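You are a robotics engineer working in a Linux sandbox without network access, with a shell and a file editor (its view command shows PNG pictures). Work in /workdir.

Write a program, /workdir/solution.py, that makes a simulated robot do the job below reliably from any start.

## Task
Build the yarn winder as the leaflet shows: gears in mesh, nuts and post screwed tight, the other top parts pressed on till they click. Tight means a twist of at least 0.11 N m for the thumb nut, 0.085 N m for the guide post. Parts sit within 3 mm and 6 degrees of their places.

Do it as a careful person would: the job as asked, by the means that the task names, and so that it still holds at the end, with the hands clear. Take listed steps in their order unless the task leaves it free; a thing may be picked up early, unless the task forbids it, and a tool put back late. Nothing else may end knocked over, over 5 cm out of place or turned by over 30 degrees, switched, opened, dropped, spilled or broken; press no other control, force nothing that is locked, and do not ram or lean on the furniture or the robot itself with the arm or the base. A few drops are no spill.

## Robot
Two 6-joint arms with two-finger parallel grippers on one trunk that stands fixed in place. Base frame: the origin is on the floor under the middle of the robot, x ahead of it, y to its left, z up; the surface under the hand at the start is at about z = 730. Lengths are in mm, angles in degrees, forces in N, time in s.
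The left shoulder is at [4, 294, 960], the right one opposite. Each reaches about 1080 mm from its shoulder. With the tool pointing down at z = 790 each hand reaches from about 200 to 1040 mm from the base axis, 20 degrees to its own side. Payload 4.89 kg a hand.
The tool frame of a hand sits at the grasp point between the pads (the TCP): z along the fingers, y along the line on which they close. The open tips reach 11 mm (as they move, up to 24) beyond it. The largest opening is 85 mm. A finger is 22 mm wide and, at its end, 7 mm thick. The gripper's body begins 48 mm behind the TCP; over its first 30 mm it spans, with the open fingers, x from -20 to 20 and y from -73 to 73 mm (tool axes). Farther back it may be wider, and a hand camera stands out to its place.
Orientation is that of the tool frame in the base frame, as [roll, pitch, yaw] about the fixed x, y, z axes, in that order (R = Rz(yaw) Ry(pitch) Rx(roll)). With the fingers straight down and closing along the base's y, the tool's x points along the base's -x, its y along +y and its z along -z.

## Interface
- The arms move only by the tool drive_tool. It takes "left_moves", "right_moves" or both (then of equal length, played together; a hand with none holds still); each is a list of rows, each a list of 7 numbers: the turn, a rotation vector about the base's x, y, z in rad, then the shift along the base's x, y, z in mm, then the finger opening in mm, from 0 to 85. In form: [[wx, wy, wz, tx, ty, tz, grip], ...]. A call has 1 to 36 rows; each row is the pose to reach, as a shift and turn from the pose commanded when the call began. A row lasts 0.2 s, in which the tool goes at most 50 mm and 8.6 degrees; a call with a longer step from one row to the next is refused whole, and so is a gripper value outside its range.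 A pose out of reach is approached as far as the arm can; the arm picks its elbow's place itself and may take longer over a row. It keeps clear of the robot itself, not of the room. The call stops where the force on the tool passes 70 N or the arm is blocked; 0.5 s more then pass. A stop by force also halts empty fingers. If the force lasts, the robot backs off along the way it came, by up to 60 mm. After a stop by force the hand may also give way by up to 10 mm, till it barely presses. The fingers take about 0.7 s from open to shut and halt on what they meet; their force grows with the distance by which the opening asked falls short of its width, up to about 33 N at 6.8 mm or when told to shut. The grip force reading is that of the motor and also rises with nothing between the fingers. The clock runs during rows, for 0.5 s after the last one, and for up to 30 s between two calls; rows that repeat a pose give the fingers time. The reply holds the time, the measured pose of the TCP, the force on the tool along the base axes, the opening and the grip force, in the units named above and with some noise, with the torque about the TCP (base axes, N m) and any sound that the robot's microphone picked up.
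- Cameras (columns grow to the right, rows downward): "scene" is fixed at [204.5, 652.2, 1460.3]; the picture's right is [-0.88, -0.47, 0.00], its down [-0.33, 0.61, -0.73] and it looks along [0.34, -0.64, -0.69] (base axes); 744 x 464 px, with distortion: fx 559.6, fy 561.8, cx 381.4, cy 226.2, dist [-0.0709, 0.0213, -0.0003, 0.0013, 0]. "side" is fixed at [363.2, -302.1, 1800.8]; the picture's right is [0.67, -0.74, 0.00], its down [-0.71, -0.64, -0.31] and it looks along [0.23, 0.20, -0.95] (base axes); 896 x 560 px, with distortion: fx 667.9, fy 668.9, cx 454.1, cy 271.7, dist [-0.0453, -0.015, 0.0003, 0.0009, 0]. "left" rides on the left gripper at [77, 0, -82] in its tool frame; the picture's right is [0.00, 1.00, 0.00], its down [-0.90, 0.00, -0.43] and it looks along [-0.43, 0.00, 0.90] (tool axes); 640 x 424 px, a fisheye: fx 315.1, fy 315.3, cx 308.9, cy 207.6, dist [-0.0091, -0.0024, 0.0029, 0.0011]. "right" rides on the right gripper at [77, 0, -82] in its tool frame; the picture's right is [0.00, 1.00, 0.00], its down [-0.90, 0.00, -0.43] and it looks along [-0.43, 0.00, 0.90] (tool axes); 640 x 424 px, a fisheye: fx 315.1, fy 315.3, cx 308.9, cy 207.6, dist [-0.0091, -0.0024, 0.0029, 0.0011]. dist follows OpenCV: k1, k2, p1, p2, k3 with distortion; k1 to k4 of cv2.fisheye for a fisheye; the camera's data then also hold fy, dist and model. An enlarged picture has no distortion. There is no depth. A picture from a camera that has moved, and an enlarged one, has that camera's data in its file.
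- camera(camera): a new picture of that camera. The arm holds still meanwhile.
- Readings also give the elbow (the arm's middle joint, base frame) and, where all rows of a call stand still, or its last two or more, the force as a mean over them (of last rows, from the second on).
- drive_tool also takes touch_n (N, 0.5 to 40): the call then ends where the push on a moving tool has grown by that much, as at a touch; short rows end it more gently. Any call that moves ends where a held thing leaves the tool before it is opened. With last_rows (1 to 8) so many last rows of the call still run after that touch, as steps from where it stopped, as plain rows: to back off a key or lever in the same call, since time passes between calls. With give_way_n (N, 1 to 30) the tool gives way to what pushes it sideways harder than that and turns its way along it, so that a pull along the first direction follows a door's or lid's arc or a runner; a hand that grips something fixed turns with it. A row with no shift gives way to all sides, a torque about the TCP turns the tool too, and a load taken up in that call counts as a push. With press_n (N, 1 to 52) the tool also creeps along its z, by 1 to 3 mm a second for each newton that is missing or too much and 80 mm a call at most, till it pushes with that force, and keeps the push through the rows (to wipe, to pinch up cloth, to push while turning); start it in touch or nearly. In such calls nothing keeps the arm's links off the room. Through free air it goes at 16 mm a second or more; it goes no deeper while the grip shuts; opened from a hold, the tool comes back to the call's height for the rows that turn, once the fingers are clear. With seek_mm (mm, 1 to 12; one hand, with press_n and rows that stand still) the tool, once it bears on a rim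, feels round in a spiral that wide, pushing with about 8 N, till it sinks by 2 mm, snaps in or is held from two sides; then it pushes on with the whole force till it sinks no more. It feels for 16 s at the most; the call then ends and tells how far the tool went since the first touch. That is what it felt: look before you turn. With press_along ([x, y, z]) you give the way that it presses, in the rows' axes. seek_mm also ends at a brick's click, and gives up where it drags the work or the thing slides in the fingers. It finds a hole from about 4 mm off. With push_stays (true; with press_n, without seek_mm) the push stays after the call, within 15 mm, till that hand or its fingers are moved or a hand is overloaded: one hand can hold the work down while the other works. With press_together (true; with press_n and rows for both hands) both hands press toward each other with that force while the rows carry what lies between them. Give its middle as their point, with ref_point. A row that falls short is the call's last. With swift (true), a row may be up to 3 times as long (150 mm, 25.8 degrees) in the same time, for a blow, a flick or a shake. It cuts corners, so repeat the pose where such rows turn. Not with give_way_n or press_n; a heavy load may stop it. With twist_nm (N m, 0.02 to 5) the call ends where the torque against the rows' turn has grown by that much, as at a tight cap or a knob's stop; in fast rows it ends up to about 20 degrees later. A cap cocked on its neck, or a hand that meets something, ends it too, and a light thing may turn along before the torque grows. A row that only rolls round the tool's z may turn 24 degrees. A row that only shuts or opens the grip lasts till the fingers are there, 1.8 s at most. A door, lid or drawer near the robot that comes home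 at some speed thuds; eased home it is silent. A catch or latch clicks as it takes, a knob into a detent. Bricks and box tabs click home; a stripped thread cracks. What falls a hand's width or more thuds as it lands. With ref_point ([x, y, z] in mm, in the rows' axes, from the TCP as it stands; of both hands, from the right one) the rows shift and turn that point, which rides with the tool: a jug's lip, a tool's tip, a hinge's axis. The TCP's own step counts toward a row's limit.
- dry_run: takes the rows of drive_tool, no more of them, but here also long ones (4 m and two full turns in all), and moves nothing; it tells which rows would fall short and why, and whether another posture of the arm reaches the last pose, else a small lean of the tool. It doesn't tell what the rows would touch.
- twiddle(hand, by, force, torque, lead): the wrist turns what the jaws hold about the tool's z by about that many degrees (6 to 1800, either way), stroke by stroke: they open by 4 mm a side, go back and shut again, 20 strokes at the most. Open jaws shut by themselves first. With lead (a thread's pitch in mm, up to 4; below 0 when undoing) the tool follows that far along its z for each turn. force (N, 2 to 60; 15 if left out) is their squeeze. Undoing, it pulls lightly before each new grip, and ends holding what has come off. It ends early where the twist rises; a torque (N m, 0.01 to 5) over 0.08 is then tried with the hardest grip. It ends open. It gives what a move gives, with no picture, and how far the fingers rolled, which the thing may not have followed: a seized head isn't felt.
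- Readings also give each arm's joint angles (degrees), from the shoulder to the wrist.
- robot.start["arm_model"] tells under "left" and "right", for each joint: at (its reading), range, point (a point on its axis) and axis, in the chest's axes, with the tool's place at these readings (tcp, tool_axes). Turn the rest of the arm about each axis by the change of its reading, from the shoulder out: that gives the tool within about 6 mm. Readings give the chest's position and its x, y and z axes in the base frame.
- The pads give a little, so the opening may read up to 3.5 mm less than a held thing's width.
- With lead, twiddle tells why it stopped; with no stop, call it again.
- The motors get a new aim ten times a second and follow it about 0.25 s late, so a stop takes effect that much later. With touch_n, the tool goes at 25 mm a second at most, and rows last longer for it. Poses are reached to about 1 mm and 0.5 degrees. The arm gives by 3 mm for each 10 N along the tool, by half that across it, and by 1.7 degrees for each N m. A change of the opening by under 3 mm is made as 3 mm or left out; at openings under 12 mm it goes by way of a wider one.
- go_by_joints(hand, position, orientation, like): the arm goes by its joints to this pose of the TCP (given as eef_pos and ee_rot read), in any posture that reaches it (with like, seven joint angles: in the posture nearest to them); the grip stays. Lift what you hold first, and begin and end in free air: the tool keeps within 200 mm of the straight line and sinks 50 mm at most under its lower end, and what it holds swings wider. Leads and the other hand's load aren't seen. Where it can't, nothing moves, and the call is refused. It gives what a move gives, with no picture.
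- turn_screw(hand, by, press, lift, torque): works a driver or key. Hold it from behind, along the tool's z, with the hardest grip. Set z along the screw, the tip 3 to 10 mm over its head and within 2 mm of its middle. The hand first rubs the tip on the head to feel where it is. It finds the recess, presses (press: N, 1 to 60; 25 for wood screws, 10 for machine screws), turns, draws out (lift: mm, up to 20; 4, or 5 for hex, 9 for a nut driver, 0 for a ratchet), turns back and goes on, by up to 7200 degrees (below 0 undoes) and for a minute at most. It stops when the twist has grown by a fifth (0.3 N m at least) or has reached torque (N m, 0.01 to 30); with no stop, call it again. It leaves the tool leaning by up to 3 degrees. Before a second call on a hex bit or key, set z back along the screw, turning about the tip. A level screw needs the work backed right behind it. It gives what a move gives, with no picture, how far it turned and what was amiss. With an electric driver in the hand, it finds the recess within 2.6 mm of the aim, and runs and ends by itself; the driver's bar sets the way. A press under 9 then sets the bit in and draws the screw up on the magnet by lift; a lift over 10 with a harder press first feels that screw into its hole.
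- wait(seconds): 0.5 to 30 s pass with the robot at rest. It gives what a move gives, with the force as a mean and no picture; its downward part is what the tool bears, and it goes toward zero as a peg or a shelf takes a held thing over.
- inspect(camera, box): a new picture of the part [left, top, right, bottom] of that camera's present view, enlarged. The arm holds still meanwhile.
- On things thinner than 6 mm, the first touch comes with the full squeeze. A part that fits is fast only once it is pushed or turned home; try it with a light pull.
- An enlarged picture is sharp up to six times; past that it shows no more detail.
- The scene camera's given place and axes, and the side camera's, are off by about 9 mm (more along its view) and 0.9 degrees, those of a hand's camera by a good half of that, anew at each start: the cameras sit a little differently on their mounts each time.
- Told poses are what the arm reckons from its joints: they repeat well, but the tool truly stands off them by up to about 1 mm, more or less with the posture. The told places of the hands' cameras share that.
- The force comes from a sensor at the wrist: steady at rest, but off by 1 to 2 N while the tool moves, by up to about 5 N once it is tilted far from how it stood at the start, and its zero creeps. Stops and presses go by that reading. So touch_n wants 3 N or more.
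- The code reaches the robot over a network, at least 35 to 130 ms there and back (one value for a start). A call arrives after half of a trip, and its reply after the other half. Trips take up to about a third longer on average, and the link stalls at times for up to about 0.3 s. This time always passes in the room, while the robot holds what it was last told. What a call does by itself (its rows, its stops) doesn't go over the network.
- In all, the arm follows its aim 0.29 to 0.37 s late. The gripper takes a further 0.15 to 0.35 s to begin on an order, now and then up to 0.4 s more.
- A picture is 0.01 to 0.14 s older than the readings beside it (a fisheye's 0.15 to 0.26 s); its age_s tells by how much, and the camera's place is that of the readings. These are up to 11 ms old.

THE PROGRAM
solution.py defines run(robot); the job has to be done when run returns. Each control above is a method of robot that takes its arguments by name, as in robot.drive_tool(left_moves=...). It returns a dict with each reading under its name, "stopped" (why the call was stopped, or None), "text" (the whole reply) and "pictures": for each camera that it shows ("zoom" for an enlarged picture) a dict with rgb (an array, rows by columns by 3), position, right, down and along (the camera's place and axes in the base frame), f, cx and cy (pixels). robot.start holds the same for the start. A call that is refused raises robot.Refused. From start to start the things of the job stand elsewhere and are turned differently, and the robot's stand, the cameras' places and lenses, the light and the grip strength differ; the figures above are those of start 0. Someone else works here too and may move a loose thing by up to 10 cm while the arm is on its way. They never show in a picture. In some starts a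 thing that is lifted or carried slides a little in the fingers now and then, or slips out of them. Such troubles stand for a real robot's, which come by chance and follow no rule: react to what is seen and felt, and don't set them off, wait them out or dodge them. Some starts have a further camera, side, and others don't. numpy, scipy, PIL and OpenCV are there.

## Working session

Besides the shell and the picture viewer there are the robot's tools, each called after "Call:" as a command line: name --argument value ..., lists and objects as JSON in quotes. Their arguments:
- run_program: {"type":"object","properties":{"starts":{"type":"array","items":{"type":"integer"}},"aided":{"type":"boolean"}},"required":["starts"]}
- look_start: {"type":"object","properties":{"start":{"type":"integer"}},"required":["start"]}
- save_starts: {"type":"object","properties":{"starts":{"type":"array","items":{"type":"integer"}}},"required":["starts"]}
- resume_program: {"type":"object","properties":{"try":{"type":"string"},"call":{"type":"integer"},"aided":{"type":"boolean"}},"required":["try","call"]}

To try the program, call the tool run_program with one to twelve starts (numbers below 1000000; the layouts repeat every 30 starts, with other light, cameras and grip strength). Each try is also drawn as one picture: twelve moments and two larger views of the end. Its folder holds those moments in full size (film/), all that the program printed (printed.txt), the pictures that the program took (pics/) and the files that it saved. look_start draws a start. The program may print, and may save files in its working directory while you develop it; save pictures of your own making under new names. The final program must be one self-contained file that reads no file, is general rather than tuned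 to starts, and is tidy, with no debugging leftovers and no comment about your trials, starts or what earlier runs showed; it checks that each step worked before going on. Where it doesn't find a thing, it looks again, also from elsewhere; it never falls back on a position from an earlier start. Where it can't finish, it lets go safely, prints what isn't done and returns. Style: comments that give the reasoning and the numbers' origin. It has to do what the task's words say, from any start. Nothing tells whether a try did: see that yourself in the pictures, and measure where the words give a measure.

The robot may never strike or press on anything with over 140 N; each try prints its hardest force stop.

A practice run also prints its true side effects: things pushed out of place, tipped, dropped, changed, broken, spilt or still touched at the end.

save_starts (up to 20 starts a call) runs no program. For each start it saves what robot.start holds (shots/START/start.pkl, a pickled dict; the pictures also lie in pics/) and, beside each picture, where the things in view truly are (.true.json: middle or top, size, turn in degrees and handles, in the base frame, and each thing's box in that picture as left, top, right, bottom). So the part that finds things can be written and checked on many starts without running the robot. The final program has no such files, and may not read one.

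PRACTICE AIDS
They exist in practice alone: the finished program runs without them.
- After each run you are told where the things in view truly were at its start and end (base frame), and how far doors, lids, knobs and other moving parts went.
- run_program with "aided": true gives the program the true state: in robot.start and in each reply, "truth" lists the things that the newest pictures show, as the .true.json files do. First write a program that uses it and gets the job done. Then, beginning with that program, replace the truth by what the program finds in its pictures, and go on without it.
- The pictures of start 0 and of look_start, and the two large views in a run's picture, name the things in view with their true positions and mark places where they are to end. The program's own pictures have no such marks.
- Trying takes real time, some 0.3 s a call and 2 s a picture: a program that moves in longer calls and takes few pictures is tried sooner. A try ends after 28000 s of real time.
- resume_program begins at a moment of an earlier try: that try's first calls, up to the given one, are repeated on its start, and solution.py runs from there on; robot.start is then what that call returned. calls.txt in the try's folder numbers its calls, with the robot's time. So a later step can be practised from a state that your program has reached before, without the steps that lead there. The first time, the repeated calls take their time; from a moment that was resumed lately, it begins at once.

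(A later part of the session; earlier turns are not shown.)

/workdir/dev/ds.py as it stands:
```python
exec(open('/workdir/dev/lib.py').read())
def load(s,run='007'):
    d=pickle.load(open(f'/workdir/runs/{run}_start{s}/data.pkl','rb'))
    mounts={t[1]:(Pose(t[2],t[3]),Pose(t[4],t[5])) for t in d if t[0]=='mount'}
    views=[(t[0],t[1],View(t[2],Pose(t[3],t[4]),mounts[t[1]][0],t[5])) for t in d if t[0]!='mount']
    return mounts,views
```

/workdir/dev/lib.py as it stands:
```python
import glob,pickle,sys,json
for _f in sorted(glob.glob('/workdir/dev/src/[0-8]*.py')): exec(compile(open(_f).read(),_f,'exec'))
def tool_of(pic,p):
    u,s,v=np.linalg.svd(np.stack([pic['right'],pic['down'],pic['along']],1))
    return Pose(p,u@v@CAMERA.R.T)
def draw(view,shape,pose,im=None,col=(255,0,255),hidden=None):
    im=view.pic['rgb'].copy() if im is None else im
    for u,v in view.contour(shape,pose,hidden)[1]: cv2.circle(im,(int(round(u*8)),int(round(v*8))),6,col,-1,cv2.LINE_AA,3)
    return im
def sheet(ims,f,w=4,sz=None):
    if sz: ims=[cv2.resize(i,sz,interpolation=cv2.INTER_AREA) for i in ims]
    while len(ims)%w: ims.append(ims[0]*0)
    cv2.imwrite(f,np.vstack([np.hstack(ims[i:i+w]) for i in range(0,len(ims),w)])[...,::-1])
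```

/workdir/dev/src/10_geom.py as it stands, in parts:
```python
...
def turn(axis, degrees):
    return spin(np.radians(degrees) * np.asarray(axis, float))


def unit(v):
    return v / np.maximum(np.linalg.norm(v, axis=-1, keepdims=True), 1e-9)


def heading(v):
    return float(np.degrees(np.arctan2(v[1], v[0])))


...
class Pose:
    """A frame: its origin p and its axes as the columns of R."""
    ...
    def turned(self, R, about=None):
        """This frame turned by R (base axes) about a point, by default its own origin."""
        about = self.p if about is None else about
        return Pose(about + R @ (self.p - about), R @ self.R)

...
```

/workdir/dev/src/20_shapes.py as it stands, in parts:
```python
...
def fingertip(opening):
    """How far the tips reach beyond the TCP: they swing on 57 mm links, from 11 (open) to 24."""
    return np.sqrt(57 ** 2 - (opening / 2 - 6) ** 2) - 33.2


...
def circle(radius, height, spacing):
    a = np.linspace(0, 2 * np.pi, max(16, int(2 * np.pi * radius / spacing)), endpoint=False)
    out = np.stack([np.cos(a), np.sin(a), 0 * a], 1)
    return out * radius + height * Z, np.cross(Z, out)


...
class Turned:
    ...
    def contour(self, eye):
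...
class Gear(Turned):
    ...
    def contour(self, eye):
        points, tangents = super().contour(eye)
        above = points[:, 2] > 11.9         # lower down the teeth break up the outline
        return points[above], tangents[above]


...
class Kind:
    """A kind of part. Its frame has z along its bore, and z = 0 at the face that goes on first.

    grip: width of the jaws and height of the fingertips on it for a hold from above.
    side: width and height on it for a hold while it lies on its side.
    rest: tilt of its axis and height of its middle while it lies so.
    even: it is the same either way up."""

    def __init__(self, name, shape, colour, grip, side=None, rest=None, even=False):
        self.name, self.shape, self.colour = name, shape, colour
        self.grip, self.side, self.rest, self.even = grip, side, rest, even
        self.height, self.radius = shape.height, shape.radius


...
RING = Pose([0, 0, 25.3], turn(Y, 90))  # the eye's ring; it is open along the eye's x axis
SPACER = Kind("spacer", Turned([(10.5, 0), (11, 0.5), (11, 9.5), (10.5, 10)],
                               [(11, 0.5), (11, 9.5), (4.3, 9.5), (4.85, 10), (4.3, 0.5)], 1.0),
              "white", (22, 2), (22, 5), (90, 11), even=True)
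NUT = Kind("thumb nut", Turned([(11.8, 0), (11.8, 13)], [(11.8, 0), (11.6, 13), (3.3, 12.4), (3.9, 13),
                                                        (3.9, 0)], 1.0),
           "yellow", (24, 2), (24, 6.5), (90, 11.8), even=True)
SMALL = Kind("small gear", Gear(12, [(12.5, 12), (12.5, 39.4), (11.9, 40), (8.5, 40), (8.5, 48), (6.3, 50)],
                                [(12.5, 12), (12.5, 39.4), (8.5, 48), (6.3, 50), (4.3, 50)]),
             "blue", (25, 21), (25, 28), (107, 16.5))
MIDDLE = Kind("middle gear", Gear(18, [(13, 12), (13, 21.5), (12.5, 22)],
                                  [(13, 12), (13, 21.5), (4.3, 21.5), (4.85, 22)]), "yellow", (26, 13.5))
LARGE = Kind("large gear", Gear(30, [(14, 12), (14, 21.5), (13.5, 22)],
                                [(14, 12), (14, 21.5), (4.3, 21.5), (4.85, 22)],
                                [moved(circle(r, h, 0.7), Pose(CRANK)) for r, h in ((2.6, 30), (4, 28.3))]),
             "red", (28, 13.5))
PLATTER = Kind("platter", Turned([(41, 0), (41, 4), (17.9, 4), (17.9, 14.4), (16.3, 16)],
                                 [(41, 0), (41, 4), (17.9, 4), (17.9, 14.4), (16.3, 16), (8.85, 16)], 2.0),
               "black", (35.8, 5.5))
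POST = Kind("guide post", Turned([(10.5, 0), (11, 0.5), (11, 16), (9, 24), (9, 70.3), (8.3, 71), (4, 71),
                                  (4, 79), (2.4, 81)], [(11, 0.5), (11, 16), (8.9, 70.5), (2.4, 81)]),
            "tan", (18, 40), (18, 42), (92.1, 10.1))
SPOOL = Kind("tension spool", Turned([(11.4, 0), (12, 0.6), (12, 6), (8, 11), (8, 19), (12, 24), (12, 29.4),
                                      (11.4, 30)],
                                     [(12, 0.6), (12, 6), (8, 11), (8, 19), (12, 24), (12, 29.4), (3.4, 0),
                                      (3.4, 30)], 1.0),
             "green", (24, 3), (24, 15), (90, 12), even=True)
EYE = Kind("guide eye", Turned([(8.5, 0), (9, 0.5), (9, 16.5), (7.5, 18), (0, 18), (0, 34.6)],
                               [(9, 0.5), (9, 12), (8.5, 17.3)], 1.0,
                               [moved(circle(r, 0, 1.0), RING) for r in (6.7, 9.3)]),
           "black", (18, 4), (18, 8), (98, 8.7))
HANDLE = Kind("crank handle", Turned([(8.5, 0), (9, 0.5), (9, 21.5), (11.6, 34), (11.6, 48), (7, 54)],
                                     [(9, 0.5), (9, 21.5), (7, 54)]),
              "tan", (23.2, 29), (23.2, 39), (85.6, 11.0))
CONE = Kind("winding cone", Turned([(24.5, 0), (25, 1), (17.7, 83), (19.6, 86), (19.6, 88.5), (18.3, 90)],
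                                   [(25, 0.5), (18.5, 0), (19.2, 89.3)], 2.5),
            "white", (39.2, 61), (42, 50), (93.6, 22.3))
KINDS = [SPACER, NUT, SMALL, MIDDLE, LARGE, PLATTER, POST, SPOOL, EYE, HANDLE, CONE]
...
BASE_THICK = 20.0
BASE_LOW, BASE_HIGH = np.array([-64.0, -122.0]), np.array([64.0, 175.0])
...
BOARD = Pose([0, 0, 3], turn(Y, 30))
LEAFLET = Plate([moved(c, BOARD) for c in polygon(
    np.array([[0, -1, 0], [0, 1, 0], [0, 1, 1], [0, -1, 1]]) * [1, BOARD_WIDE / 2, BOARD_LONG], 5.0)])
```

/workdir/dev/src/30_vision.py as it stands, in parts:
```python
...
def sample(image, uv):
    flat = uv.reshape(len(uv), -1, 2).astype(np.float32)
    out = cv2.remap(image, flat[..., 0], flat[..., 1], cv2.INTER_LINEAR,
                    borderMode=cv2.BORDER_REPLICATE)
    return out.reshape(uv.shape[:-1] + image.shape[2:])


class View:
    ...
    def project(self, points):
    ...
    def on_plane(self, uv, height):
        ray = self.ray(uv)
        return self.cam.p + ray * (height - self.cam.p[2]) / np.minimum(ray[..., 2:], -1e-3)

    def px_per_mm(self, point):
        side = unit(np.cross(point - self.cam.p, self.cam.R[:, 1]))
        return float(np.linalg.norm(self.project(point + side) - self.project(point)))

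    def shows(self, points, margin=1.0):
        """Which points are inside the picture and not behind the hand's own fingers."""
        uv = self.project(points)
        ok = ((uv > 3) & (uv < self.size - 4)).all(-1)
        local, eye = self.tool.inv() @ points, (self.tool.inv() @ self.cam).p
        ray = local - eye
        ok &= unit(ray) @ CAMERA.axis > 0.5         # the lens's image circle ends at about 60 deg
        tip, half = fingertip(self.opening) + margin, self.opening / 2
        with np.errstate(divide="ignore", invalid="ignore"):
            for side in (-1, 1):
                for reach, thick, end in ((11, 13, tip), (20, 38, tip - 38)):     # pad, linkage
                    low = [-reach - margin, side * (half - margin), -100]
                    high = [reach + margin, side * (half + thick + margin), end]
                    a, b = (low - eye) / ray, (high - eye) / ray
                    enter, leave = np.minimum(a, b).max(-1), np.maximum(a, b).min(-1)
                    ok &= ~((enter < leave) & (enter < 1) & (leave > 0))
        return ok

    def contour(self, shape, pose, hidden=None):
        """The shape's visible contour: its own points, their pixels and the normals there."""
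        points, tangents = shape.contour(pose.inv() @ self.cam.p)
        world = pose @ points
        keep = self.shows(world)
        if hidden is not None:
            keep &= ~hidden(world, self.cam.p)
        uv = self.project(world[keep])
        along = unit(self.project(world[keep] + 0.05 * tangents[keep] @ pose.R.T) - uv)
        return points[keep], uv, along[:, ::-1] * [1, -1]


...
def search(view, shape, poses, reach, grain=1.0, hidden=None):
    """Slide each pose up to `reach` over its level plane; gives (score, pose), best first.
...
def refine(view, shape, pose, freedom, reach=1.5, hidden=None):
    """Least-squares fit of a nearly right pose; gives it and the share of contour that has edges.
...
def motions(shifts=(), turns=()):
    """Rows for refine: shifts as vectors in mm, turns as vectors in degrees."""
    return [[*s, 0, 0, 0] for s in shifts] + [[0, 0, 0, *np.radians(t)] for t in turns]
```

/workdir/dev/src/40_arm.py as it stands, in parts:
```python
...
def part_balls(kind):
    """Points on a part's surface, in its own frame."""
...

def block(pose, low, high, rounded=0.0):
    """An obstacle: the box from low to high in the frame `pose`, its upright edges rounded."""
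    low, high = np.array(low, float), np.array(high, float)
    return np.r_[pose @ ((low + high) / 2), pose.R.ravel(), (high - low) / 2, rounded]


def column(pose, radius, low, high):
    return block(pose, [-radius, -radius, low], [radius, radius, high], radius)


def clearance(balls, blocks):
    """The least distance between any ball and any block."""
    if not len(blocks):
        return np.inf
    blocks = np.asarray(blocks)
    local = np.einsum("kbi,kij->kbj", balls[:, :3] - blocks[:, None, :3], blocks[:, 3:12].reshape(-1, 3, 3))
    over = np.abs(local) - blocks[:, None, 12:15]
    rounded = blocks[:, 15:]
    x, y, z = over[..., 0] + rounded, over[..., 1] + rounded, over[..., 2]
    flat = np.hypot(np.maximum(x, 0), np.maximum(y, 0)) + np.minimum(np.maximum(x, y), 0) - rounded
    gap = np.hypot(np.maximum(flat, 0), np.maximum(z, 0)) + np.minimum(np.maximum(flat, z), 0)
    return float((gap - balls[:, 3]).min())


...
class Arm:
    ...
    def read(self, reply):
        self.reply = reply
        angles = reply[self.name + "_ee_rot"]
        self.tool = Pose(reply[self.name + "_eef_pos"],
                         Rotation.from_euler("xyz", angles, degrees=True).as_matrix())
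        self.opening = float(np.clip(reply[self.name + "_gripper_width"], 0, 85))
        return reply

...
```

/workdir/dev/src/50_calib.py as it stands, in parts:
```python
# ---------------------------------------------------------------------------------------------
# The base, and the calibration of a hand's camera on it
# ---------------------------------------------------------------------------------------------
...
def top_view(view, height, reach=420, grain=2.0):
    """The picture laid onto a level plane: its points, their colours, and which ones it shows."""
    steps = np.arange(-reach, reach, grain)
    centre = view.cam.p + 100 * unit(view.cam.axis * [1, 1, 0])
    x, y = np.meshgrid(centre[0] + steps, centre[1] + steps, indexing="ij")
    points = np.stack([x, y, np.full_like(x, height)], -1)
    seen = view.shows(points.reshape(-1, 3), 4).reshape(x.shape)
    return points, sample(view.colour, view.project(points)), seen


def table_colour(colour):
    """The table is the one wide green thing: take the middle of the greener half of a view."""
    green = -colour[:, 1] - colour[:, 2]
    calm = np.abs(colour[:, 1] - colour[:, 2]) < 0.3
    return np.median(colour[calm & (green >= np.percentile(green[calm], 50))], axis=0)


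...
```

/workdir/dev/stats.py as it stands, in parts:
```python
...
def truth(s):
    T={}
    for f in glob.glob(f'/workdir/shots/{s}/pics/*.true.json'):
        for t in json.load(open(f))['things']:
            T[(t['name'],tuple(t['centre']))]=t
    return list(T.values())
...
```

View /tmp/o.png

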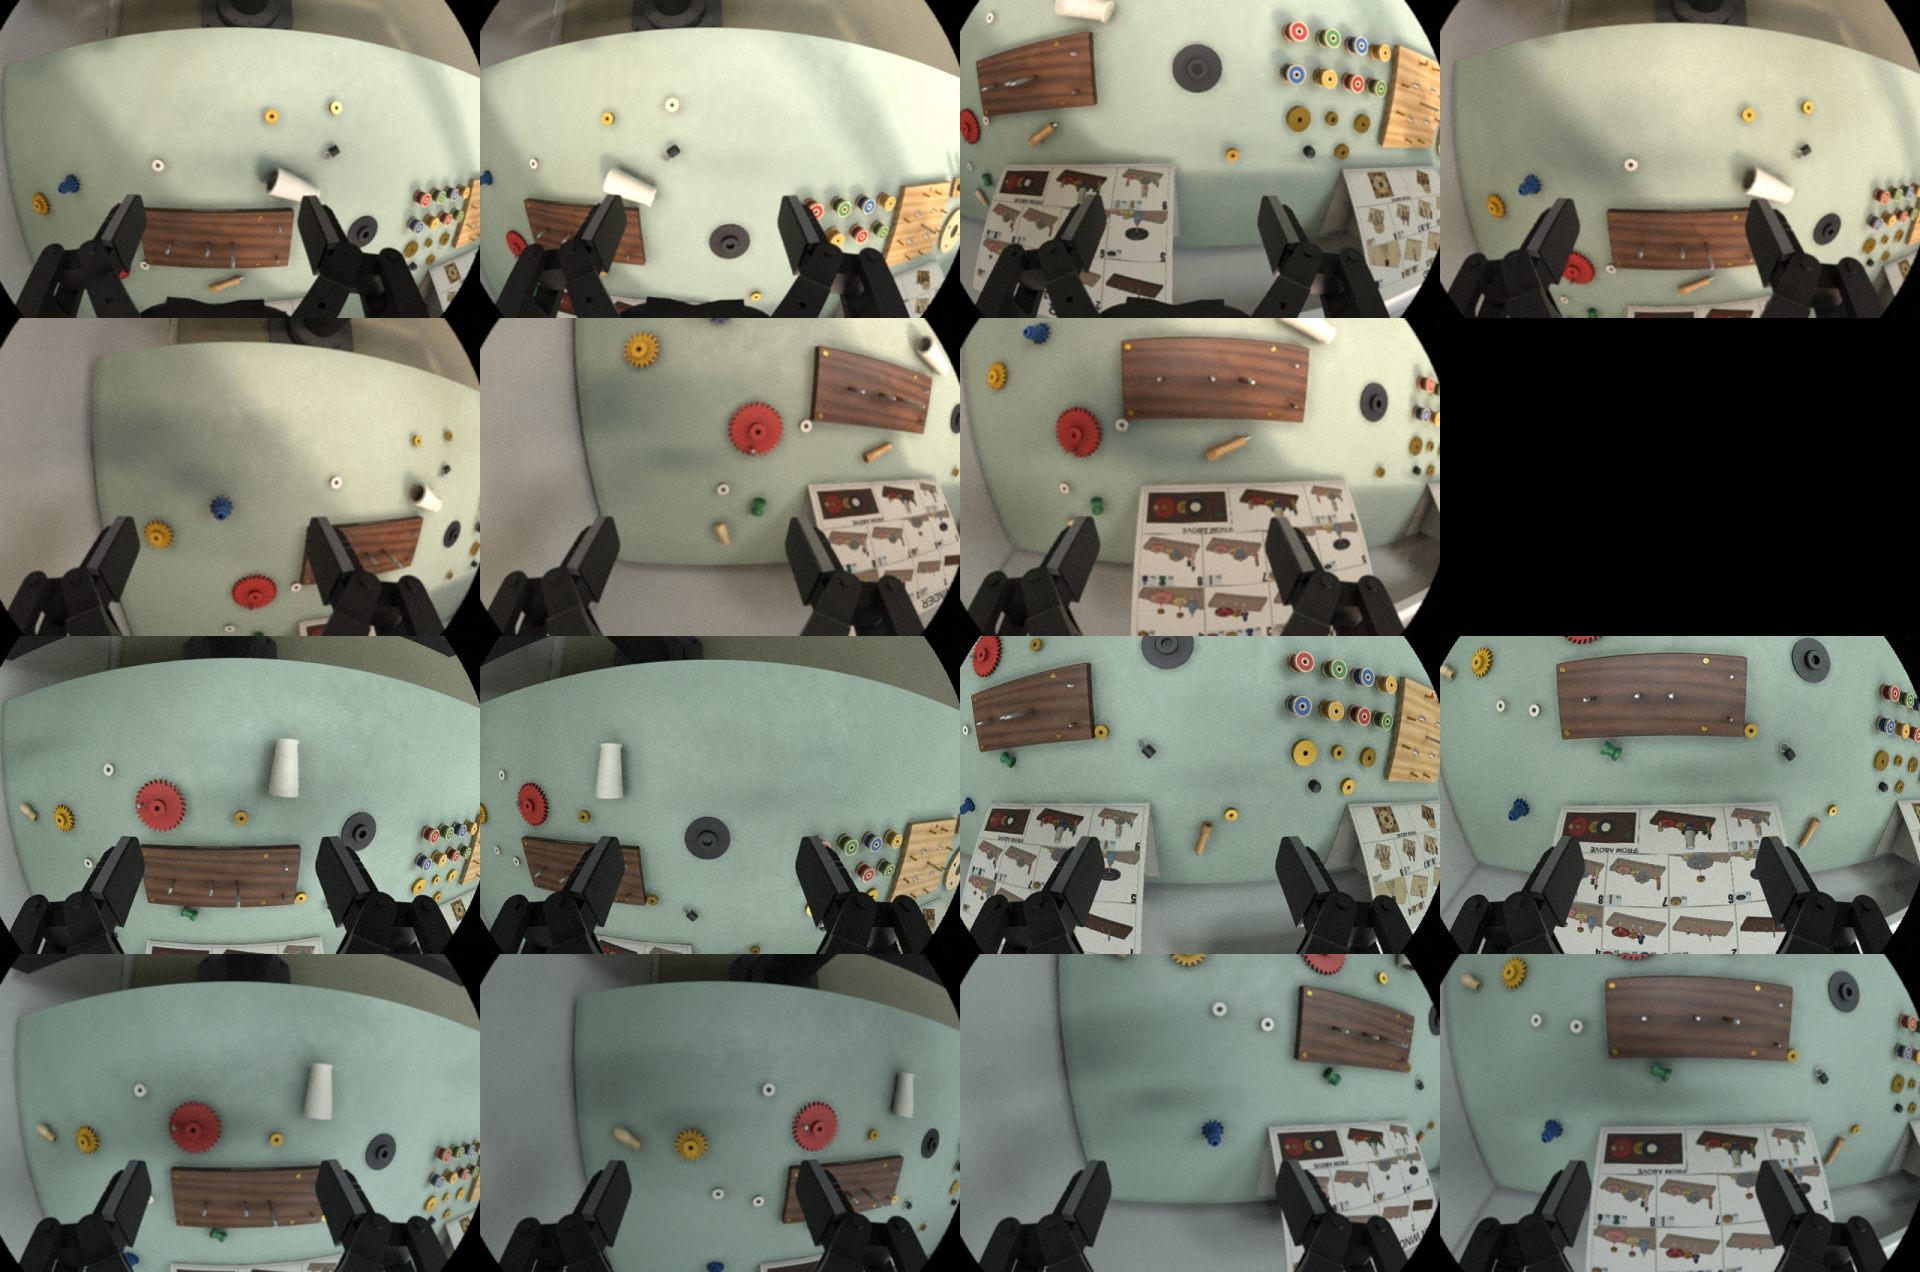

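```bash
cd /workdir && cat >> dev/ds.py <<'EOF'
import re,ast
NAMES={'gear spacer':SPACER,'large gear':LARGE,'middle gear':MIDDLE,'small gear':SMALL,'thumb nut':NUT,'crank handle':HANDLE,'yarn platter':PLATTER,'winding cone':CONE,'tension spool':SPOOL,'guide post':POST,'guide eye':EYE}
EOF
sed -n 1,30p dev/stats.py; ls runs/007_start0; python3 - <<'EOF'
import json,glob
f=sorted(glob.glob('/workdir/shots/0/pics/*.true.json'))
print(f); d=json.load(open(f[0])); print(type(d), str(d)[:600])
EOF
```

```text
import json,glob,pickle,numpy as np,collections
def truth(s):
    T={}
    for f in glob.glob(f'/workdir/shots/{s}/pics/*.true.json'):
        for t in json.load(open(f))['things']:
            T[(t['name'],tuple(t['centre']))]=t
    return list(T.values())
if __name__=="__main__":
    D=collections.defaultdict(list)
    for s in range(20):
        for t in truth(s): D[t['name']].append((s,t))
    for n,v in D.items():
        c=np.array([t['centre'] for s,t in v])
        print(n,len(v),c.min(0),c.max(0),set(tuple(t['size']) for s,t in v),collections.Counter(t['tilt'] for s,t in v), set(k for s,t in v for k in t)-{'name','centre','size','yaw','tilt','foot_top_z','box'})
    for n in ['yarn winder leaflet','crank handle','winding cone','tension spool','guide post','guide eye']:
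        print(n,' '.join(f"{s}:({t['centre'][0]:.0f},{t['centre'][1]:.0f},{t['yaw']:.0f})" for s,t in D[n]))
calls.txt
data.pkl
film
film.png
pics
printed.txt
solution.py
['/workdir/shots/0/pics/000_left.true.json', '/workdir/shots/0/pics/000_right.true.json', '/workdir/shots/0/pics/000_scene.true.json', '/workdir/shots/0/pics/000_side.true.json']
<class 'dict'> {'time_s': 0.0, 'things': [{'name': 'gear spacer', 'centre': [609.0, -443.0, 735.0], 'size': [22.0, 21.0, 10.0], 'yaw': 133.0, 'tilt': 0, 'foot_top_z': [730.0, 740.0], 'box': [30, 169, 41, 185]}, {'name': 'gear spacer', 'centre': [812.0, -411.0, 735.0], 'size': [22.0, 21.0, 10.0], 'yaw': 45.0, 'tilt': 0, 'foot_top_z': [730.0, 740.0], 'box': [72, 266, 84, 280]}, {'name': 'gear spacer', 'centre': [550.0, -279.0, 735.0], 'size': [22.0, 21.0, 10.0], 'yaw': 164.0, 'tilt': 0, 'foot_top_z': [730.0, 740.0], 'box': [84, 127, 99, 144]}, {'name': 'large gear', 'centre': [659.0, -246.0, 745.0], 'size': [9
```

```bash
cd /workdir && cat >> dev/ds.py <<'EOF'
sys.path.insert(0,'/workdir/dev'); from stats import truth
EOF
cat > /tmp/a.py <<'EOF'
exec(open('/workdir/dev/ds.py').read())
import collections
D=collections.defaultdict(list)
for s in range(12):
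    m,vs=load(s); T=truth(s)
    for t,a,v in vs:
        if t!='survey': continue
        for th in T:
            k=NAMES.get(th['name'])
            if not k: continue
            c=np.array(th['centre'])
            if not v.shows(c[None],8)[0] or (v.cam.p-c)[2]/np.linalg.norm(v.cam.p-c)<0.7: continue
            r={SPACER:7.5,NUT:8,EYE:4,SPOOL:4,POST:5,HANDLE:5,CONE:12}.get(k,k.radius*0.55)
            pts=circle(r,0,1)[0]+c+Z*(k.height/2 if k in(SPACER,NUT) else 0)
            if not v.shows(pts).all(): continue
            col=np.median(sample(v.colour,v.project(pts)),0)
            ring=np.vstack([circle(max(k.radius,k.height/2)+d,0,3)[0] for d in (20,35,50)])+[c[0],c[1],730]
            ring=ring[v.shows(ring,4)]
            tc=table_colour(sample(v.colour,v.project(ring)))
            D[k.name].append(col-tc); D['table'].append(tc)
for n,v in D.items():
    v=np.array(v); print(f'{n:14s}',len(v),' | '.join(str(np.percentile(v[:,i],[0,5,50,95,100]).round(2)) for i in range(3)))
EOF
python3 /tmp/a.py
```

```text
middle gear    33 [-0.41 -0.39 -0.31 -0.19 -0.18] | [0.3  0.31 0.35 0.37 0.37] | [-0.99 -0.97 -0.9  -0.69 -0.61]
table          582 [4.58 4.77 5.04 5.33 5.49] | [-0.16 -0.14 -0.11 -0.03  0.01] | [-0.22 -0.18 -0.12 -0.05 -0.04]
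thumb nut      126 [-0.89 -0.61 -0.22  0.26  0.51] | [0.02 0.08 0.27 0.3  0.33] | [-0.72 -0.69 -0.61 -0.15  0.05]
winding cone   31 [-0.13  0.05  0.28  0.38  0.41] | [0.05 0.06 0.1  0.11 0.11] | [0.01 0.01 0.02 0.09 0.1 ]
guide post     46 [-0.37 -0.28 -0.08  0.05  0.08] | [0.21 0.24 0.27 0.29 0.3 ] | [-0.27 -0.26 -0.23 -0.2  -0.19]
platter        40 [-1.05 -1.02 -0.86 -0.68 -0.54] | [0.03 0.05 0.08 0.1  0.12] | [0.05 0.08 0.09 0.12 0.12]
guide eye      34 [-1.06 -0.98 -0.7  -0.48 -0.44] | [0.02 0.02 0.05 0.07 0.08] | [0.02 0.03 0.06 0.08 0.09]
spacer         124 [0.06 0.13 0.28 0.36 0.61] | [0.03 0.08 0.1  0.12 0.13] | [0.01 0.02 0.03 0.05 0.07]
large gear     45 [-0.69 -0.61 -0.53 -0.27 -0.26] | [0.66 0.69 0.95 1.02 1.06] | [-0.    0.    0.02  0.06  0.08]
small gear     34 [-0.87 -0.84 -0.72 -0.57 -0.5 ] | [-0.33 -0.32 -0.28 -0.21 -0.2 ] | [0.36 0.39 0.46 0.47 0.49]
tension spool  38 [-0.75 -0.66 -0.54 -0.45 -0.43] | [-0.49 -0.45 -0.41 -0.36 -0.34] | [-0.28 -0.27 -0.24 -0.2  -0.19]
crank handle   31 [-0.03  0.02  0.12  0.25  0.26] | [0.13 0.18 0.2  0.22 0.22] | [-0.19 -0.18 -0.15 -0.11 -0.1 ]
```

```bash
cd /workdir && cat > /tmp/a.py <<'EOF'
exec(open('/workdir/dev/ds.py').read())
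def contrast(colour,seen):
    colour=cv2.GaussianBlur(colour,(0,0),0.8)
    diff=colour-table_colour(colour[seen])
    def odd(d,k): return (np.abs(d[...,1]+d[...,2])>0.07*k)|(np.abs(d[...,1]-d[...,2])>0.24*k)
    bare=seen&~odd(diff,1.3)
    for it in range(2):
        w=cv2.erode(bare.astype(np.float32),np.ones((3,3)))
        local=cv2.GaussianBlur(diff*w[...,None],(0,0),12)/(cv2.GaussianBlur(w,(0,0),12)[...,None]+1e-3)
        d=diff-local
        bare=seen&~odd(d,1)
    return d,bare
ims=[]
for s in map(int,sys.argv[1:]):
    m,vs=load(s)
    for t,a,v in [x for x in vs if x[0]=='survey'][:7:2]:
        pts,col,seen=top_view(v,738)
        d,bare=contrast(col,seen)
        rgb=sample(v.pic['rgb'],v.project(pts))
        fg=cv2.morphologyEx((seen&~bare).astype(np.uint8),cv2.MORPH_OPEN,np.ones((2,2)))>0
        rgb[fg]=(rgb[fg]*0.4+np.array([150,0,150])).astype(np.uint8); rgb[~seen]//=3
        ims.append(rgb[::-1,::-1])
sheet(ims,'/tmp/o.png',4,(480,480))
EOF
python3 /tmp/a.py 3 0 5
```

```text
(no output)
```

View /tmp/o.png

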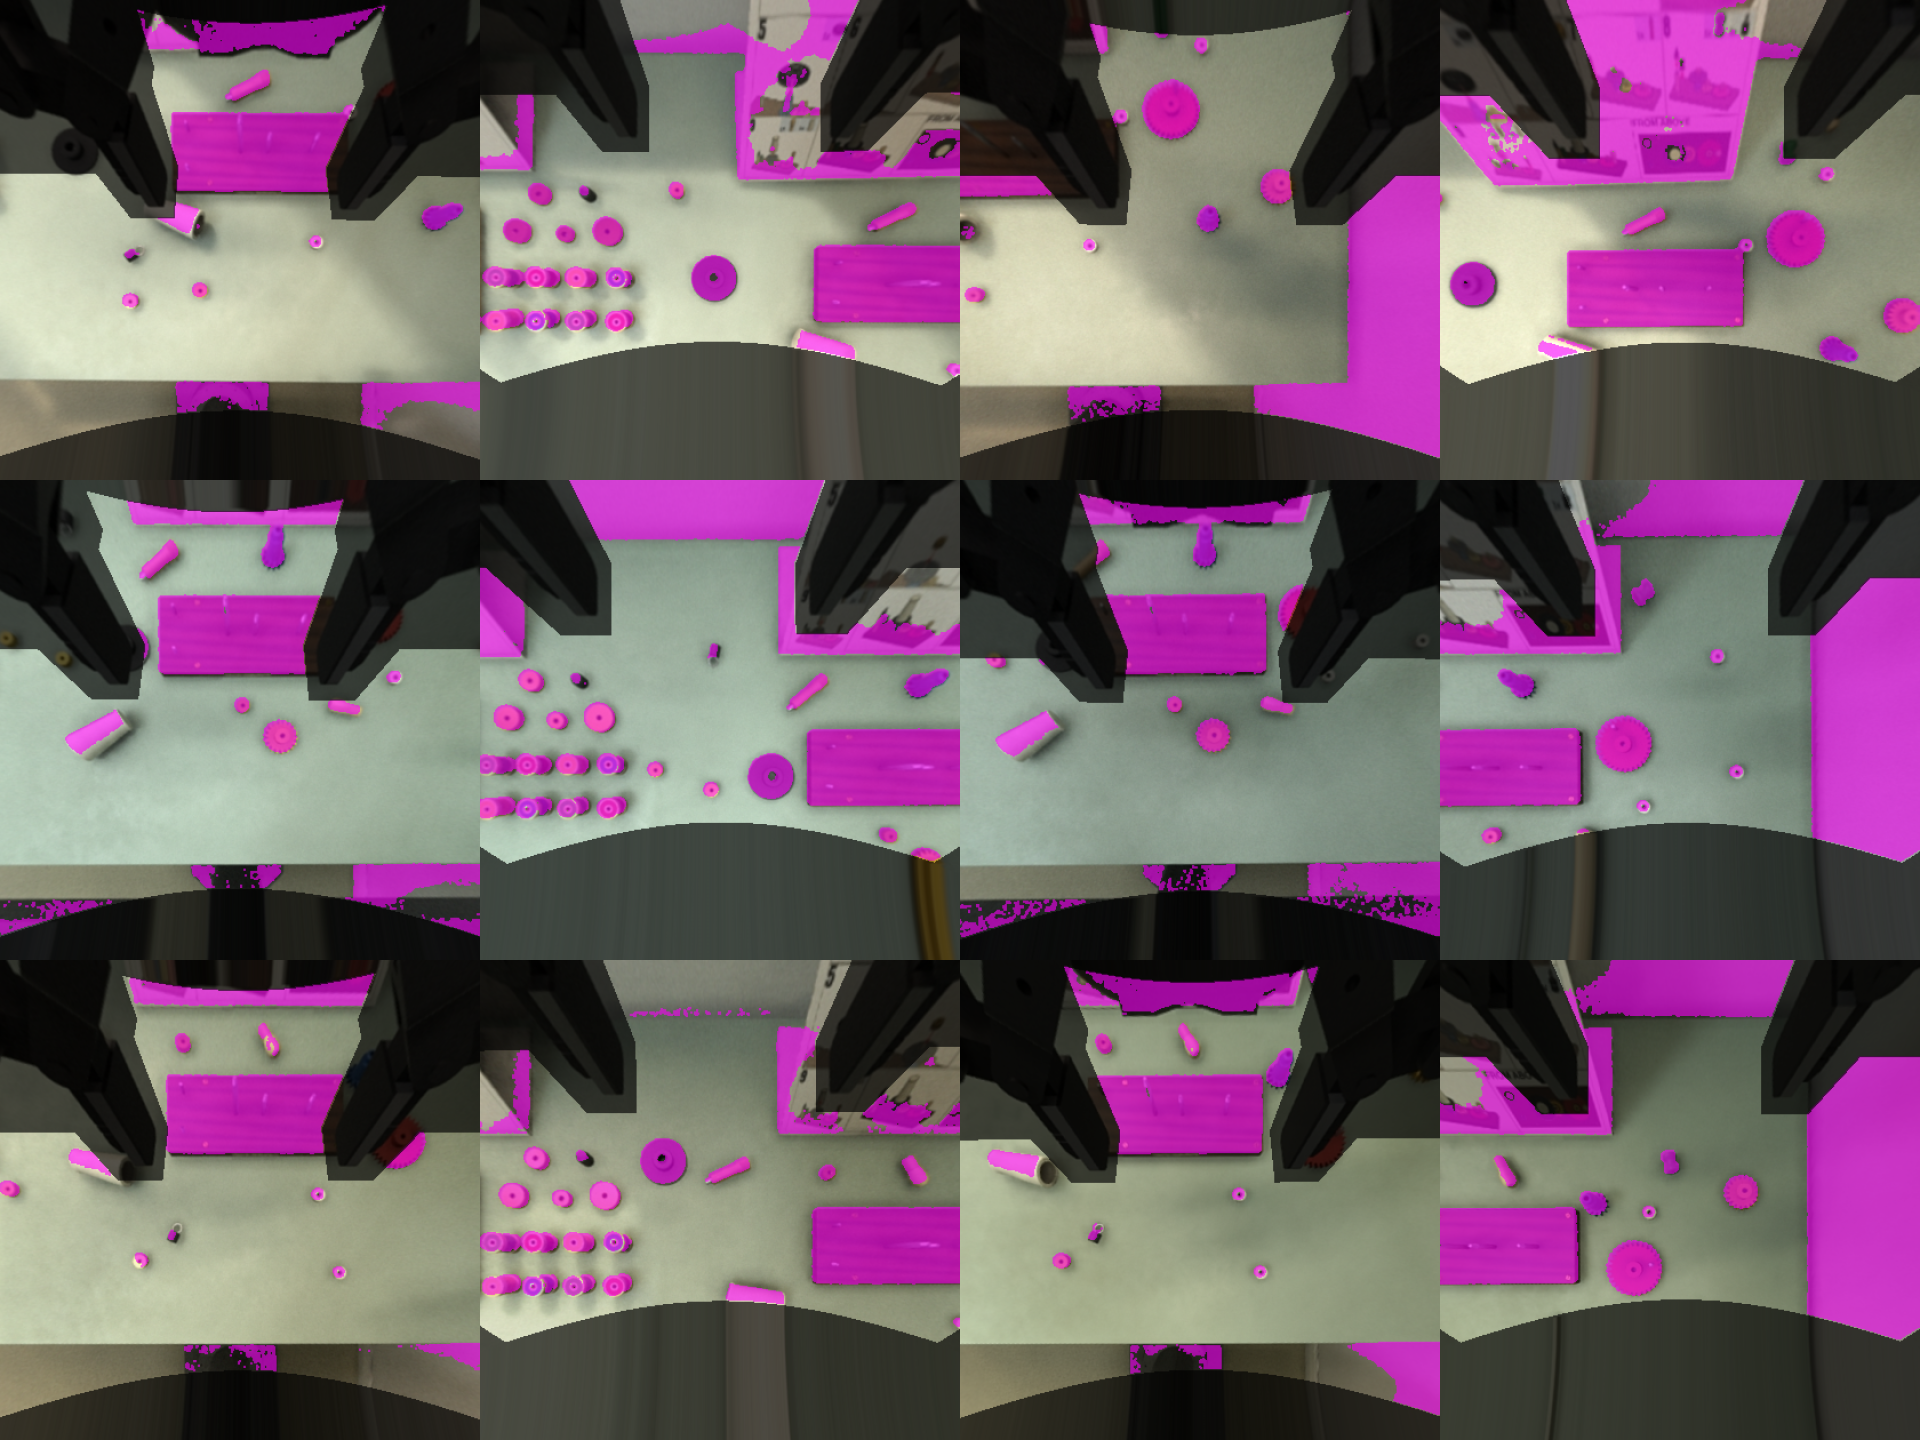

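```bash
cd /workdir && python3 - <<'EOF'
p='dev/src/10_geom.py'
s=open(p).read()
a=s.index("# ---------------------------------------------------------------------------------------------\n# The hand")
s=s[:a]+'''def block(pose, low, high, rounded=0.0):
    """The box from low to high in the frame `pose`, its upright edges rounded, as one row."""
    low, high = np.array(low, float), np.array(high, float)
    return np.r_[pose @ ((low + high) / 2), pose.R.ravel(), (high - low) / 2, rounded]


def column(pose, radius, low, high):
    return block(pose, [-radius, -radius, low], [radius, radius, high], radius)


def behind(points, eye, blocks, margin):
    """Which points the blocks, grown by the margin, hide from the eye."""
    hidden = np.zeros(points.shape[:-1], bool)
    for row in blocks:
        R, half = row[3:12].reshape(3, 3), row[12:15] + margin
        start, ray = (eye - row[:3]) @ R, (points - eye) @ R + 1e-9
        a, b = (-half - start) / ray, (half - start) / ray
        enter, leave = np.minimum(a, b).max(-1), np.maximum(a, b).min(-1)
        hidden |= (enter < leave) & (enter < 1) & (leave > 0)
    return hidden


'''+s[a:]
open(p,'w').write(s)

p='dev/src/40_arm.py'
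s=open(p).read()
a=s.index("def block(pose, low"); b=s.index("def clearance(")
s=s[:a]+s[b:]
open(p,'w').write(s)

p='dev/src/30_vision.py'
s=open(p).read()
a=s.index("        uv = self.project(points)\n        ok = ((uv > 3)"); b=s.index("    def contour(self, shape, pose, hidden=None)")
s=s[:a]+'''        uv = self.project(points)
        inside = ((uv > 3) & (uv < self.size - 4)).all(-1)
        inside &= unit(points - self.cam.p) @ self.cam.axis > 0.5   # the image circle ends at 60 degrees
        tip, half = fingertip(self.opening), self.opening / 2
        hand = [block(self.tool, [-20, -45, -103], [20, 45, -48])]
        for pose in (self.tool, self.tool @ Pose([0, 0, 0], turn(Z, 180))):
            hand += [block(pose, [-11, half, tip - 45], [11, half + 13, tip]),
                     block(pose, [-20, half, -100], [20, half + 38, tip - 42])]
        return inside & ~behind(points, self.cam.p, hand, margin)

'''+s[b:]
s=s.replace('''    def contour(self, shape, pose, hidden=None):
        """The shape's visible contour: its own points, their pixels and the normals there."""''','''    def contour(self, shape, pose, hidden=()):
        """The shape's contour clear of the `hidden` blocks: its points, their pixels and normals."""''')
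s=s.replace('''        keep = self.shows(world)
        if hidden is not None:
            keep &= ~hidden(world, self.cam.p)
''','''        keep = self.shows(world) & ~behind(world, self.cam.p, hidden, 0.0)
''')
s=s.replace("hidden=None","hidden=()")
open(p,'w').write(s)

p='dev/lib.py'
s=open(p).read(); s=s.replace("hidden=None","hidden=()"); open(p,'w').write(s)

p='dev/src/20_shapes.py'
s=open(p).read()
for a,b in [('"white", (22, 2)','WHITE, (22, 2)'),('"yellow", (24, 2)','(-0.22, 0.27, -0.61), (24, 2)'),('"blue"','(-0.72, -0.28, 0.46)'),('"yellow", (26','(-0.31, 0.35, -0.9), (26'),('"red"','(-0.53, 0.9, 0.02)'),('"black", (35.8','BLACK, (35.8'),('"tan", (18, 40)','(-0.08, 0.27, -0.23), (18, 40)'),('"green"','(-0.54, -0.41, -0.24)'),('"black", (18, 4)','BLACK, (18, 4)'),('"tan", (23.2','(0.12, 0.2, -0.15), (23.2'),('"white", (39.2','WHITE, (39.2')]:
    assert a in s,a
    s=s.replace(a,b)
s=s.replace("SPACER = Kind(","WHITE, BLACK = (0.28, 0.1, 0.03), (-0.8, 0.07, 0.08)\nSPACER = Kind(",1)
s=s.replace("    grip: width of the jaws","    colour: its log_colour less the table's.\n    grip: width of the jaws")
s=s.replace("self.name, self.shape, self.colour = name, shape, colour","self.name, self.shape, self.colour = name, shape, np.array(colour)")
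open(p,'w').write(s)
p='dev/src/50_calib.py'
s=open(p).read()
s=s.replace("seen = view.shows(points.reshape(-1, 3), 4).reshape(x.shape)\n    return points, sample(view.colour, view.project(points)), seen","return points, sample(view.colour, view.project(points)), view.shows(points, 2)")
open(p,'w').write(s)
EOF
cat > dev/src/60_survey.py <<'EOF'
# ---------------------------------------------------------------------------------------------
# Finding what lies on the table
# ---------------------------------------------------------------------------------------------
def find_leaflet(view, base):
    """The leaflet's pose, or None: its board is looked for anywhere behind the base."""
    poses = [base @ Pose([x, y, -BASE_THICK], turn(Z, yaw))
             for x in (160, 210, 260) for y in (-50, 30, 110) for yaw in range(-8, 9, 2)]
    # Sliding the outline in the picture only holds for short ways, so it is done twice.
    pose = search(view, LEAFLET, poses, 45, 3.0)[0][1]
    score, pose = search(view, LEAFLET, [pose.turned(turn(Z, a)) for a in (-2, -1, 0, 1, 2)], 12, 2.0)[0]
    return refine(view, LEAFLET, pose, motions([5 * X, 5 * Y], [2 * Z]), 3.0)[0] if score > 0.12 else None


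def table_edge(views, base, outward, hidden):
    """How far from the base's middle the table ends, along one of the base's axes, or None."""
    reach, run = np.arange(200, 800, 2.0), np.arange(-300, 301, 6.0)
    points = base @ (reach[:, None, None] * outward + run[:, None] * np.cross(Z, outward) - BASE_THICK * Z)
    steps = []
    for view in views:
        colour = cv2.blur(sample(view.edges, view.project(points)), (5, 1))
        seen = view.shows(points, 2) & ~behind(points, view.cam.p, hidden, 10)
        steps.append(np.where(seen[4:] & seen[:-4], np.linalg.norm(colour[4:] - colour[:-4], axis=-1), -1))
    # The edge is the first line out from the base along which nearly everything changes colour.
    lines = np.array([np.percentile(row[row >= 0], 25) if (row >= 0).sum() > 30 else 0 for row in np.hstack(steps)])
    return float(reach[2 + np.argmax(lines > 0.07)]) if lines.max() > 0.07 else None


class Spot:
    """A patch of a picture that isn't the table's colour, as it lies on the table."""

    def __init__(self, view, points, colours, whole):
        self.view, self.whole = view, whole
        (x, y), size, angle = cv2.minAreaRect(points[:, :2].astype(np.float32))
        self.frame, self.size = Pose([x, y, points[0, 2]], turn(Z, angle)), np.array(size) + 2
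        self.colour = np.median(colours, axis=0)

    def mismatch(self, kind):
        """How unlike the kind's colour it is; under 1 is alike."""
        # Glare mixes white into a colour and shade dims it, so both ends of that line will do.
        tints = kind.colour + np.linspace(0, 0.7 if kind is NUT else 0.25, 8)[:, None] * (GLARE - kind.colour)
        return np.linalg.norm((self.colour - tints) / [0.55, 0.14, 0.17], axis=1).min()


GLARE = np.array([0.5, 0.08, 0.05])


def find_spots(view, table, hidden, reach=420, grain=2.0):
    """All spots in a picture, apart from what the `hidden` blocks cover."""
    points, colour, seen = top_view(view, table + 8, reach, grain)
    seen &= ~behind(points, view.cam.p, hidden, 3)
    if seen.sum() < 500:
        return []
    colour = cv2.GaussianBlur(colour - table_colour(colour[seen]), (0, 0), 0.8)
    contrast = colour
    for slack in (1.3, 1.0, 1.0):
        # Sun and shade shift the table between warm and cold, but leave it green.
        greenness, warmth = contrast[..., 1] + contrast[..., 2], contrast[..., 1] - contrast[..., 2]
        odd = seen & ((np.abs(greenness) > 0.07 * slack) | (np.abs(warmth) > 0.24 * slack))
        bare = cv2.erode((seen & ~odd).astype(np.float32), np.ones((3, 3)))
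        around = cv2.GaussianBlur(np.dstack([colour * bare[..., None], bare]), (0, 0), 24 / grain)
        contrast = colour - around[..., :3] / (around[..., 3:] + 1e-3)
    odd = cv2.morphologyEx(odd.astype(np.uint8), cv2.MORPH_OPEN, np.ones((2, 2)))
    count, labels = cv2.connectedComponents(cv2.morphologyEx(odd, cv2.MORPH_CLOSE, np.ones((3, 3))))
    cut = set(labels[cv2.dilate((~seen).astype(np.uint8), np.ones((3, 3))) > 0])
    patches = ((label, labels == label) for label in range(1, count))
    return [Spot(view, points[patch], contrast[patch], label not in cut)
            for label, patch in patches if patch.sum() * grain ** 2 > 70]


def resting(kind, point, lying, step):
    """The poses that a part can have with its middle over a point of the surface that bears it."""
    if lying:
        tilt, height = kind.rest
        turns = [turn(Z, a) @ turn(Y, tilt) for a in np.arange(0, 180 if kind.even else 360, step)]
    else:
        height = kind.height / 2
        period = 180 if kind is EYE else 360 / kind.shape.teeth if isinstance(kind.shape, Gear) else 0
        turns = [turn(Z, a) for a in np.linspace(0, period, 12 if kind is EYE else 6 if period else 1, False)]
    return [Pose(point + height * Z - R @ kind.shape.middle, R) for R in turns]


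def recognise(spot, table, kinds, hidden, step=12):
    """What a spot may be: (score, kind, pose) for each kind that has its colour and size."""
    view, found = spot.view, []
    grain = max(0.5, 1 / view.px_per_mm(spot.frame.p))
    for kind in kinds:
        mismatch = spot.mismatch(kind)
        best = []
        for lying in (False, True) if kind.rest else (False,):
            height = kind.rest[1] if lying else kind.height / 2
            point = view.on_plane(view.project(spot.frame.p), table + height) - height * Z
            poses = resting(kind, point, lying, step)
            # The kind's outline, laid on the spot's plane, has to be about as long as the spot.
            outline = view.on_plane(view.project(poses[0] @ part_balls(kind)[:, :3]), spot.frame.p[2])
            ratio = spot.size.max() / max(cv2.minAreaRect(outline[:, :2].astype(np.float32))[1])
            if mismatch < 1.3 and 0.4 < ratio < 1.45:
                score, pose = search(view, kind.shape, poses, 6 + kind.height / 6, grain, hidden)[0]
                best.append((score * (1 - 0.2 * mismatch ** 2) * min(1, 0.5 + 0.7 * ratio), kind, pose))
        found += sorted(best, key=lambda item: -item[0])[:1]
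    return found


EOF
cat > /tmp/a.py <<'EOF'
exec(open('/workdir/dev/ds.py').read())
import time
for s in range(12):
    m,vs=load(s); T=truth(s); base=m['left'][1]
    sv=[v for t,a,v in vs if t=='survey']
    t0=time.process_time()
    lf=find_leaflet(sv[-1],base)
    tl=[t for t in T if t['name']=='yarn winder leaflet']
    hid=[block(base,[*BASE_LOW,-20],[*BASE_HIGH,0]),block(lf@BOARD,[0,-210,0],[3,210,303]),block(lf,[0,-210,0],[193,210,3])]
    print(s,(lf@[96.5,0,0]).round(1),round(heading(lf.R[:,0]),1),[(t['centre'],t['yaw']+90) for t in tl][:1],table_edge(sv,base,-Y,hid),table_edge(sv,base,-X,hid),table_edge(sv,base,X,hid),round(time.process_time()-t0,1))
EOF
python3 /tmp/a.py
```

```text
Traceback (most recent call last):
  File "<stdin>", line 3, in <module>
ValueError: substring not found
Traceback (most recent call last):
  File "/tmp/a.py", line 10, in <module>
    print(s,(lf@[96.5,0,0]).round(1),round(heading(lf.R[:,0]),1),[(t['centre'],t['yaw']+90) for t in tl][:1],table_edge(sv,base,-Y,hid),table_edge(sv,base,-X,hid),table_edge(sv,base,X,hid),round(time.process_time()-t0,1))
                                                                                                             ~~~~~~~~~~^^^^^^^^^^^^^^^^
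  File "/workdir/dev/src/60_survey.py", line 21, in table_edge
    seen = view.shows(points, 2) & ~behind(points, view.cam.p, hidden, 10)
                                    ^^^^^^
NameError: name 'behind' is not defined
```

```bash
cd /workdir && cat > dev/rep.py <<'EOF'
def rep(name,*pairs):
    p='/workdir/dev/src/'+name
    s=open(p).read()
    for a,b in zip(pairs[::2],pairs[1::2]):
        if isinstance(a,tuple):
            i=s.index(a[0]); j=s.index(a[1],i) if a[1] else len(s); s=s[:i]+b+s[j:]
        else:
            assert a in s,('missing',a); assert s.count(a)==1,('many',a); s=s.replace(a,b)
    open(p,'w').write(s)
EOF
cat >> dev/src/10_geom.py <<'EOF'
def block(pose, low, high, rounded=0.0):
    """The box from low to high in the frame `pose`, its upright edges rounded, as one row."""
    low, high = np.array(low, float), np.array(high, float)
    return np.r_[pose @ ((low + high) / 2), pose.R.ravel(), (high - low) / 2, rounded]


def column(pose, radius, low, high):
    return block(pose, [-radius, -radius, low], [radius, radius, high], radius)


def behind(points, eye, blocks, margin):
    """Which points the blocks, grown by the margin, hide from the eye."""
    hidden = np.zeros(points.shape[:-1], bool)
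    for row in blocks:
        R, half = row[3:12].reshape(3, 3), row[12:15] + margin
        start, ray = (eye - row[:3]) @ R, (points - eye) @ R + 1e-9
        a, b = (-half - start) / ray, (half - start) / ray
        enter, leave = np.minimum(a, b).max(-1), np.maximum(a, b).min(-1)
        hidden |= (enter < leave) & (enter < 1) & (leave > 0)
    return hidden


EOF
python3 - <<'EOF'
exec(open('/workdir/dev/rep.py').read())
rep('40_arm.py',("def block(pose, low","def clearance("),"")
rep('30_vision.py',("        uv = self.project(points)\n        ok = ((uv > 3)","    def contour(self, shape, pose, hidden=None)"),'''        uv = self.project(points)
        inside = ((uv > 3) & (uv < self.size - 4)).all(-1)
        inside &= unit(points - self.cam.p) @ self.cam.axis > 0.5   # the image circle ends at 60 degrees
        tip, half = fingertip(self.opening), self.opening / 2
        hand = [block(self.tool, [-20, -45, -103], [20, 45, -48])]
        for pose in (self.tool, self.tool @ Pose([0, 0, 0], turn(Z, 180))):
            hand += [block(pose, [-11, half, tip - 45], [11, half + 13, tip]),
                     block(pose, [-20, half, -100], [20, half + 38, tip - 42])]
        return inside & ~behind(points, self.cam.p, hand, margin)

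''','''"""The shape's visible contour: its own points, their pixels and the normals there."""''','''"""The shape's contour clear of the `hidden` blocks: its points, their pixels and normals."""''',
'''        keep = self.shows(world)
        if hidden is not None:
            keep &= ~hidden(world, self.cam.p)
''','''        keep = self.shows(world) & ~behind(world, self.cam.p, hidden, 0.0)
''')
pairs=[('"white", (22, 2)','WHITE, (22, 2)'),('"yellow", (24, 2)','(-0.22, 0.27, -0.61), (24, 2)'),('"blue"','(-0.72, -0.28, 0.46)'),('"yellow", (26','(-0.31, 0.35, -0.9), (26'),('"red"','(-0.53, 0.9, 0.02)'),('"black", (35.8','BLACK, (35.8'),('"tan", (18, 40)','(-0.08, 0.27, -0.23), (18, 40)'),('"green"','(-0.54, -0.41, -0.24)'),('"black", (18, 4)','BLACK, (18, 4)'),('"tan", (23.2','(0.12, 0.2, -0.15), (23.2'),('"white", (39.2','WHITE, (39.2'),
("SPACER = Kind(","WHITE, BLACK = (0.28, 0.1, 0.03), (-0.8, 0.07, 0.08)\nSPACER = Kind("),("    grip: width of the jaws","    colour: its log_colour less the table's.\n    grip: width of the jaws"),("self.name, self.shape, self.colour = name, shape, colour","self.name, self.shape, self.colour = name, shape, np.array(colour)")]
rep('20_shapes.py',*[x for p in pairs for x in p])
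rep('50_calib.py',"seen = view.shows(points.reshape(-1, 3), 4).reshape(x.shape)\n    return points, sample(view.colour, view.project(points)), seen","return points, sample(view.colour, view.project(points)), view.shows(points, 2)")
EOF
sed -i 's/hidden=None/hidden=()/' dev/src/30_vision.py dev/lib.py; python3 /tmp/a.py
```

```text
0 [919.8 -89.5 729.5] 0.5 [([917.0, -32.0, 863.0], 0.0)] 530.0 396.0 404.0 0.7
1 [955.3  26.7 729.3] 0.3 [] 528.0 396.0 410.0 0.8
2 [964.5 -20.8 730.4] 0.0 [] 528.0 394.0 None 0.7
3 [1053.8  -51.3  728.8] 1.8 [] 530.0 396.0 406.0 0.7
4 [ 931.8 -170.1  729.3] -0.7 [] 526.0 394.0 None 0.8
5 [1024.8 -121.7  729.4] 3.6 [] 528.0 396.0 None 0.8
6 [ 916.5 -175.2  729.7] 3.6 [([909.0, -152.0, 863.0], 1.0)] 526.0 396.0 410.0 0.8
7 [ 914.4 -165.4  729.7] 0.2 [] 528.0 396.0 None 0.8
8 [945.  -49.5 729.4] 2.1 [] 528.0 396.0 402.0 0.8
9 [974.8 -40.7 729.6] 2.0 [([960.0, 10.0, 863.0], 1.0)] 528.0 396.0 None 0.8
10 [ 974.  -160.8  729.8] 3.2 [] 528.0 396.0 None 0.8
11 [1064.   -61.8  729.3] 3.1 [] 528.0 396.0 408.0 0.7
```

```bash
cd /workdir && cat > /tmp/a.py <<'EOF'
exec(open('/workdir/dev/ds.py').read())
ims=[]
for s in (0,6,9):
    m,vs=load(s); T=truth(s); base=m['left'][1]
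    sv=[v for t,a,v in vs if t=='survey']
    t=[t for t in T if t['name']=='yarn winder leaflet'][0]
    R=turn(Z,t['yaw']+90); lf=Pose(np.r_[t['centre'][:2],730]-R@[96.5,0,0],R)
    for i in (2,6,7): ims.append(draw(sv[i],LEAFLET,lf))
sheet(ims,'/tmp/o.png',3)
EOF
python3 /tmp/a.py
```

```text
(no output)
```

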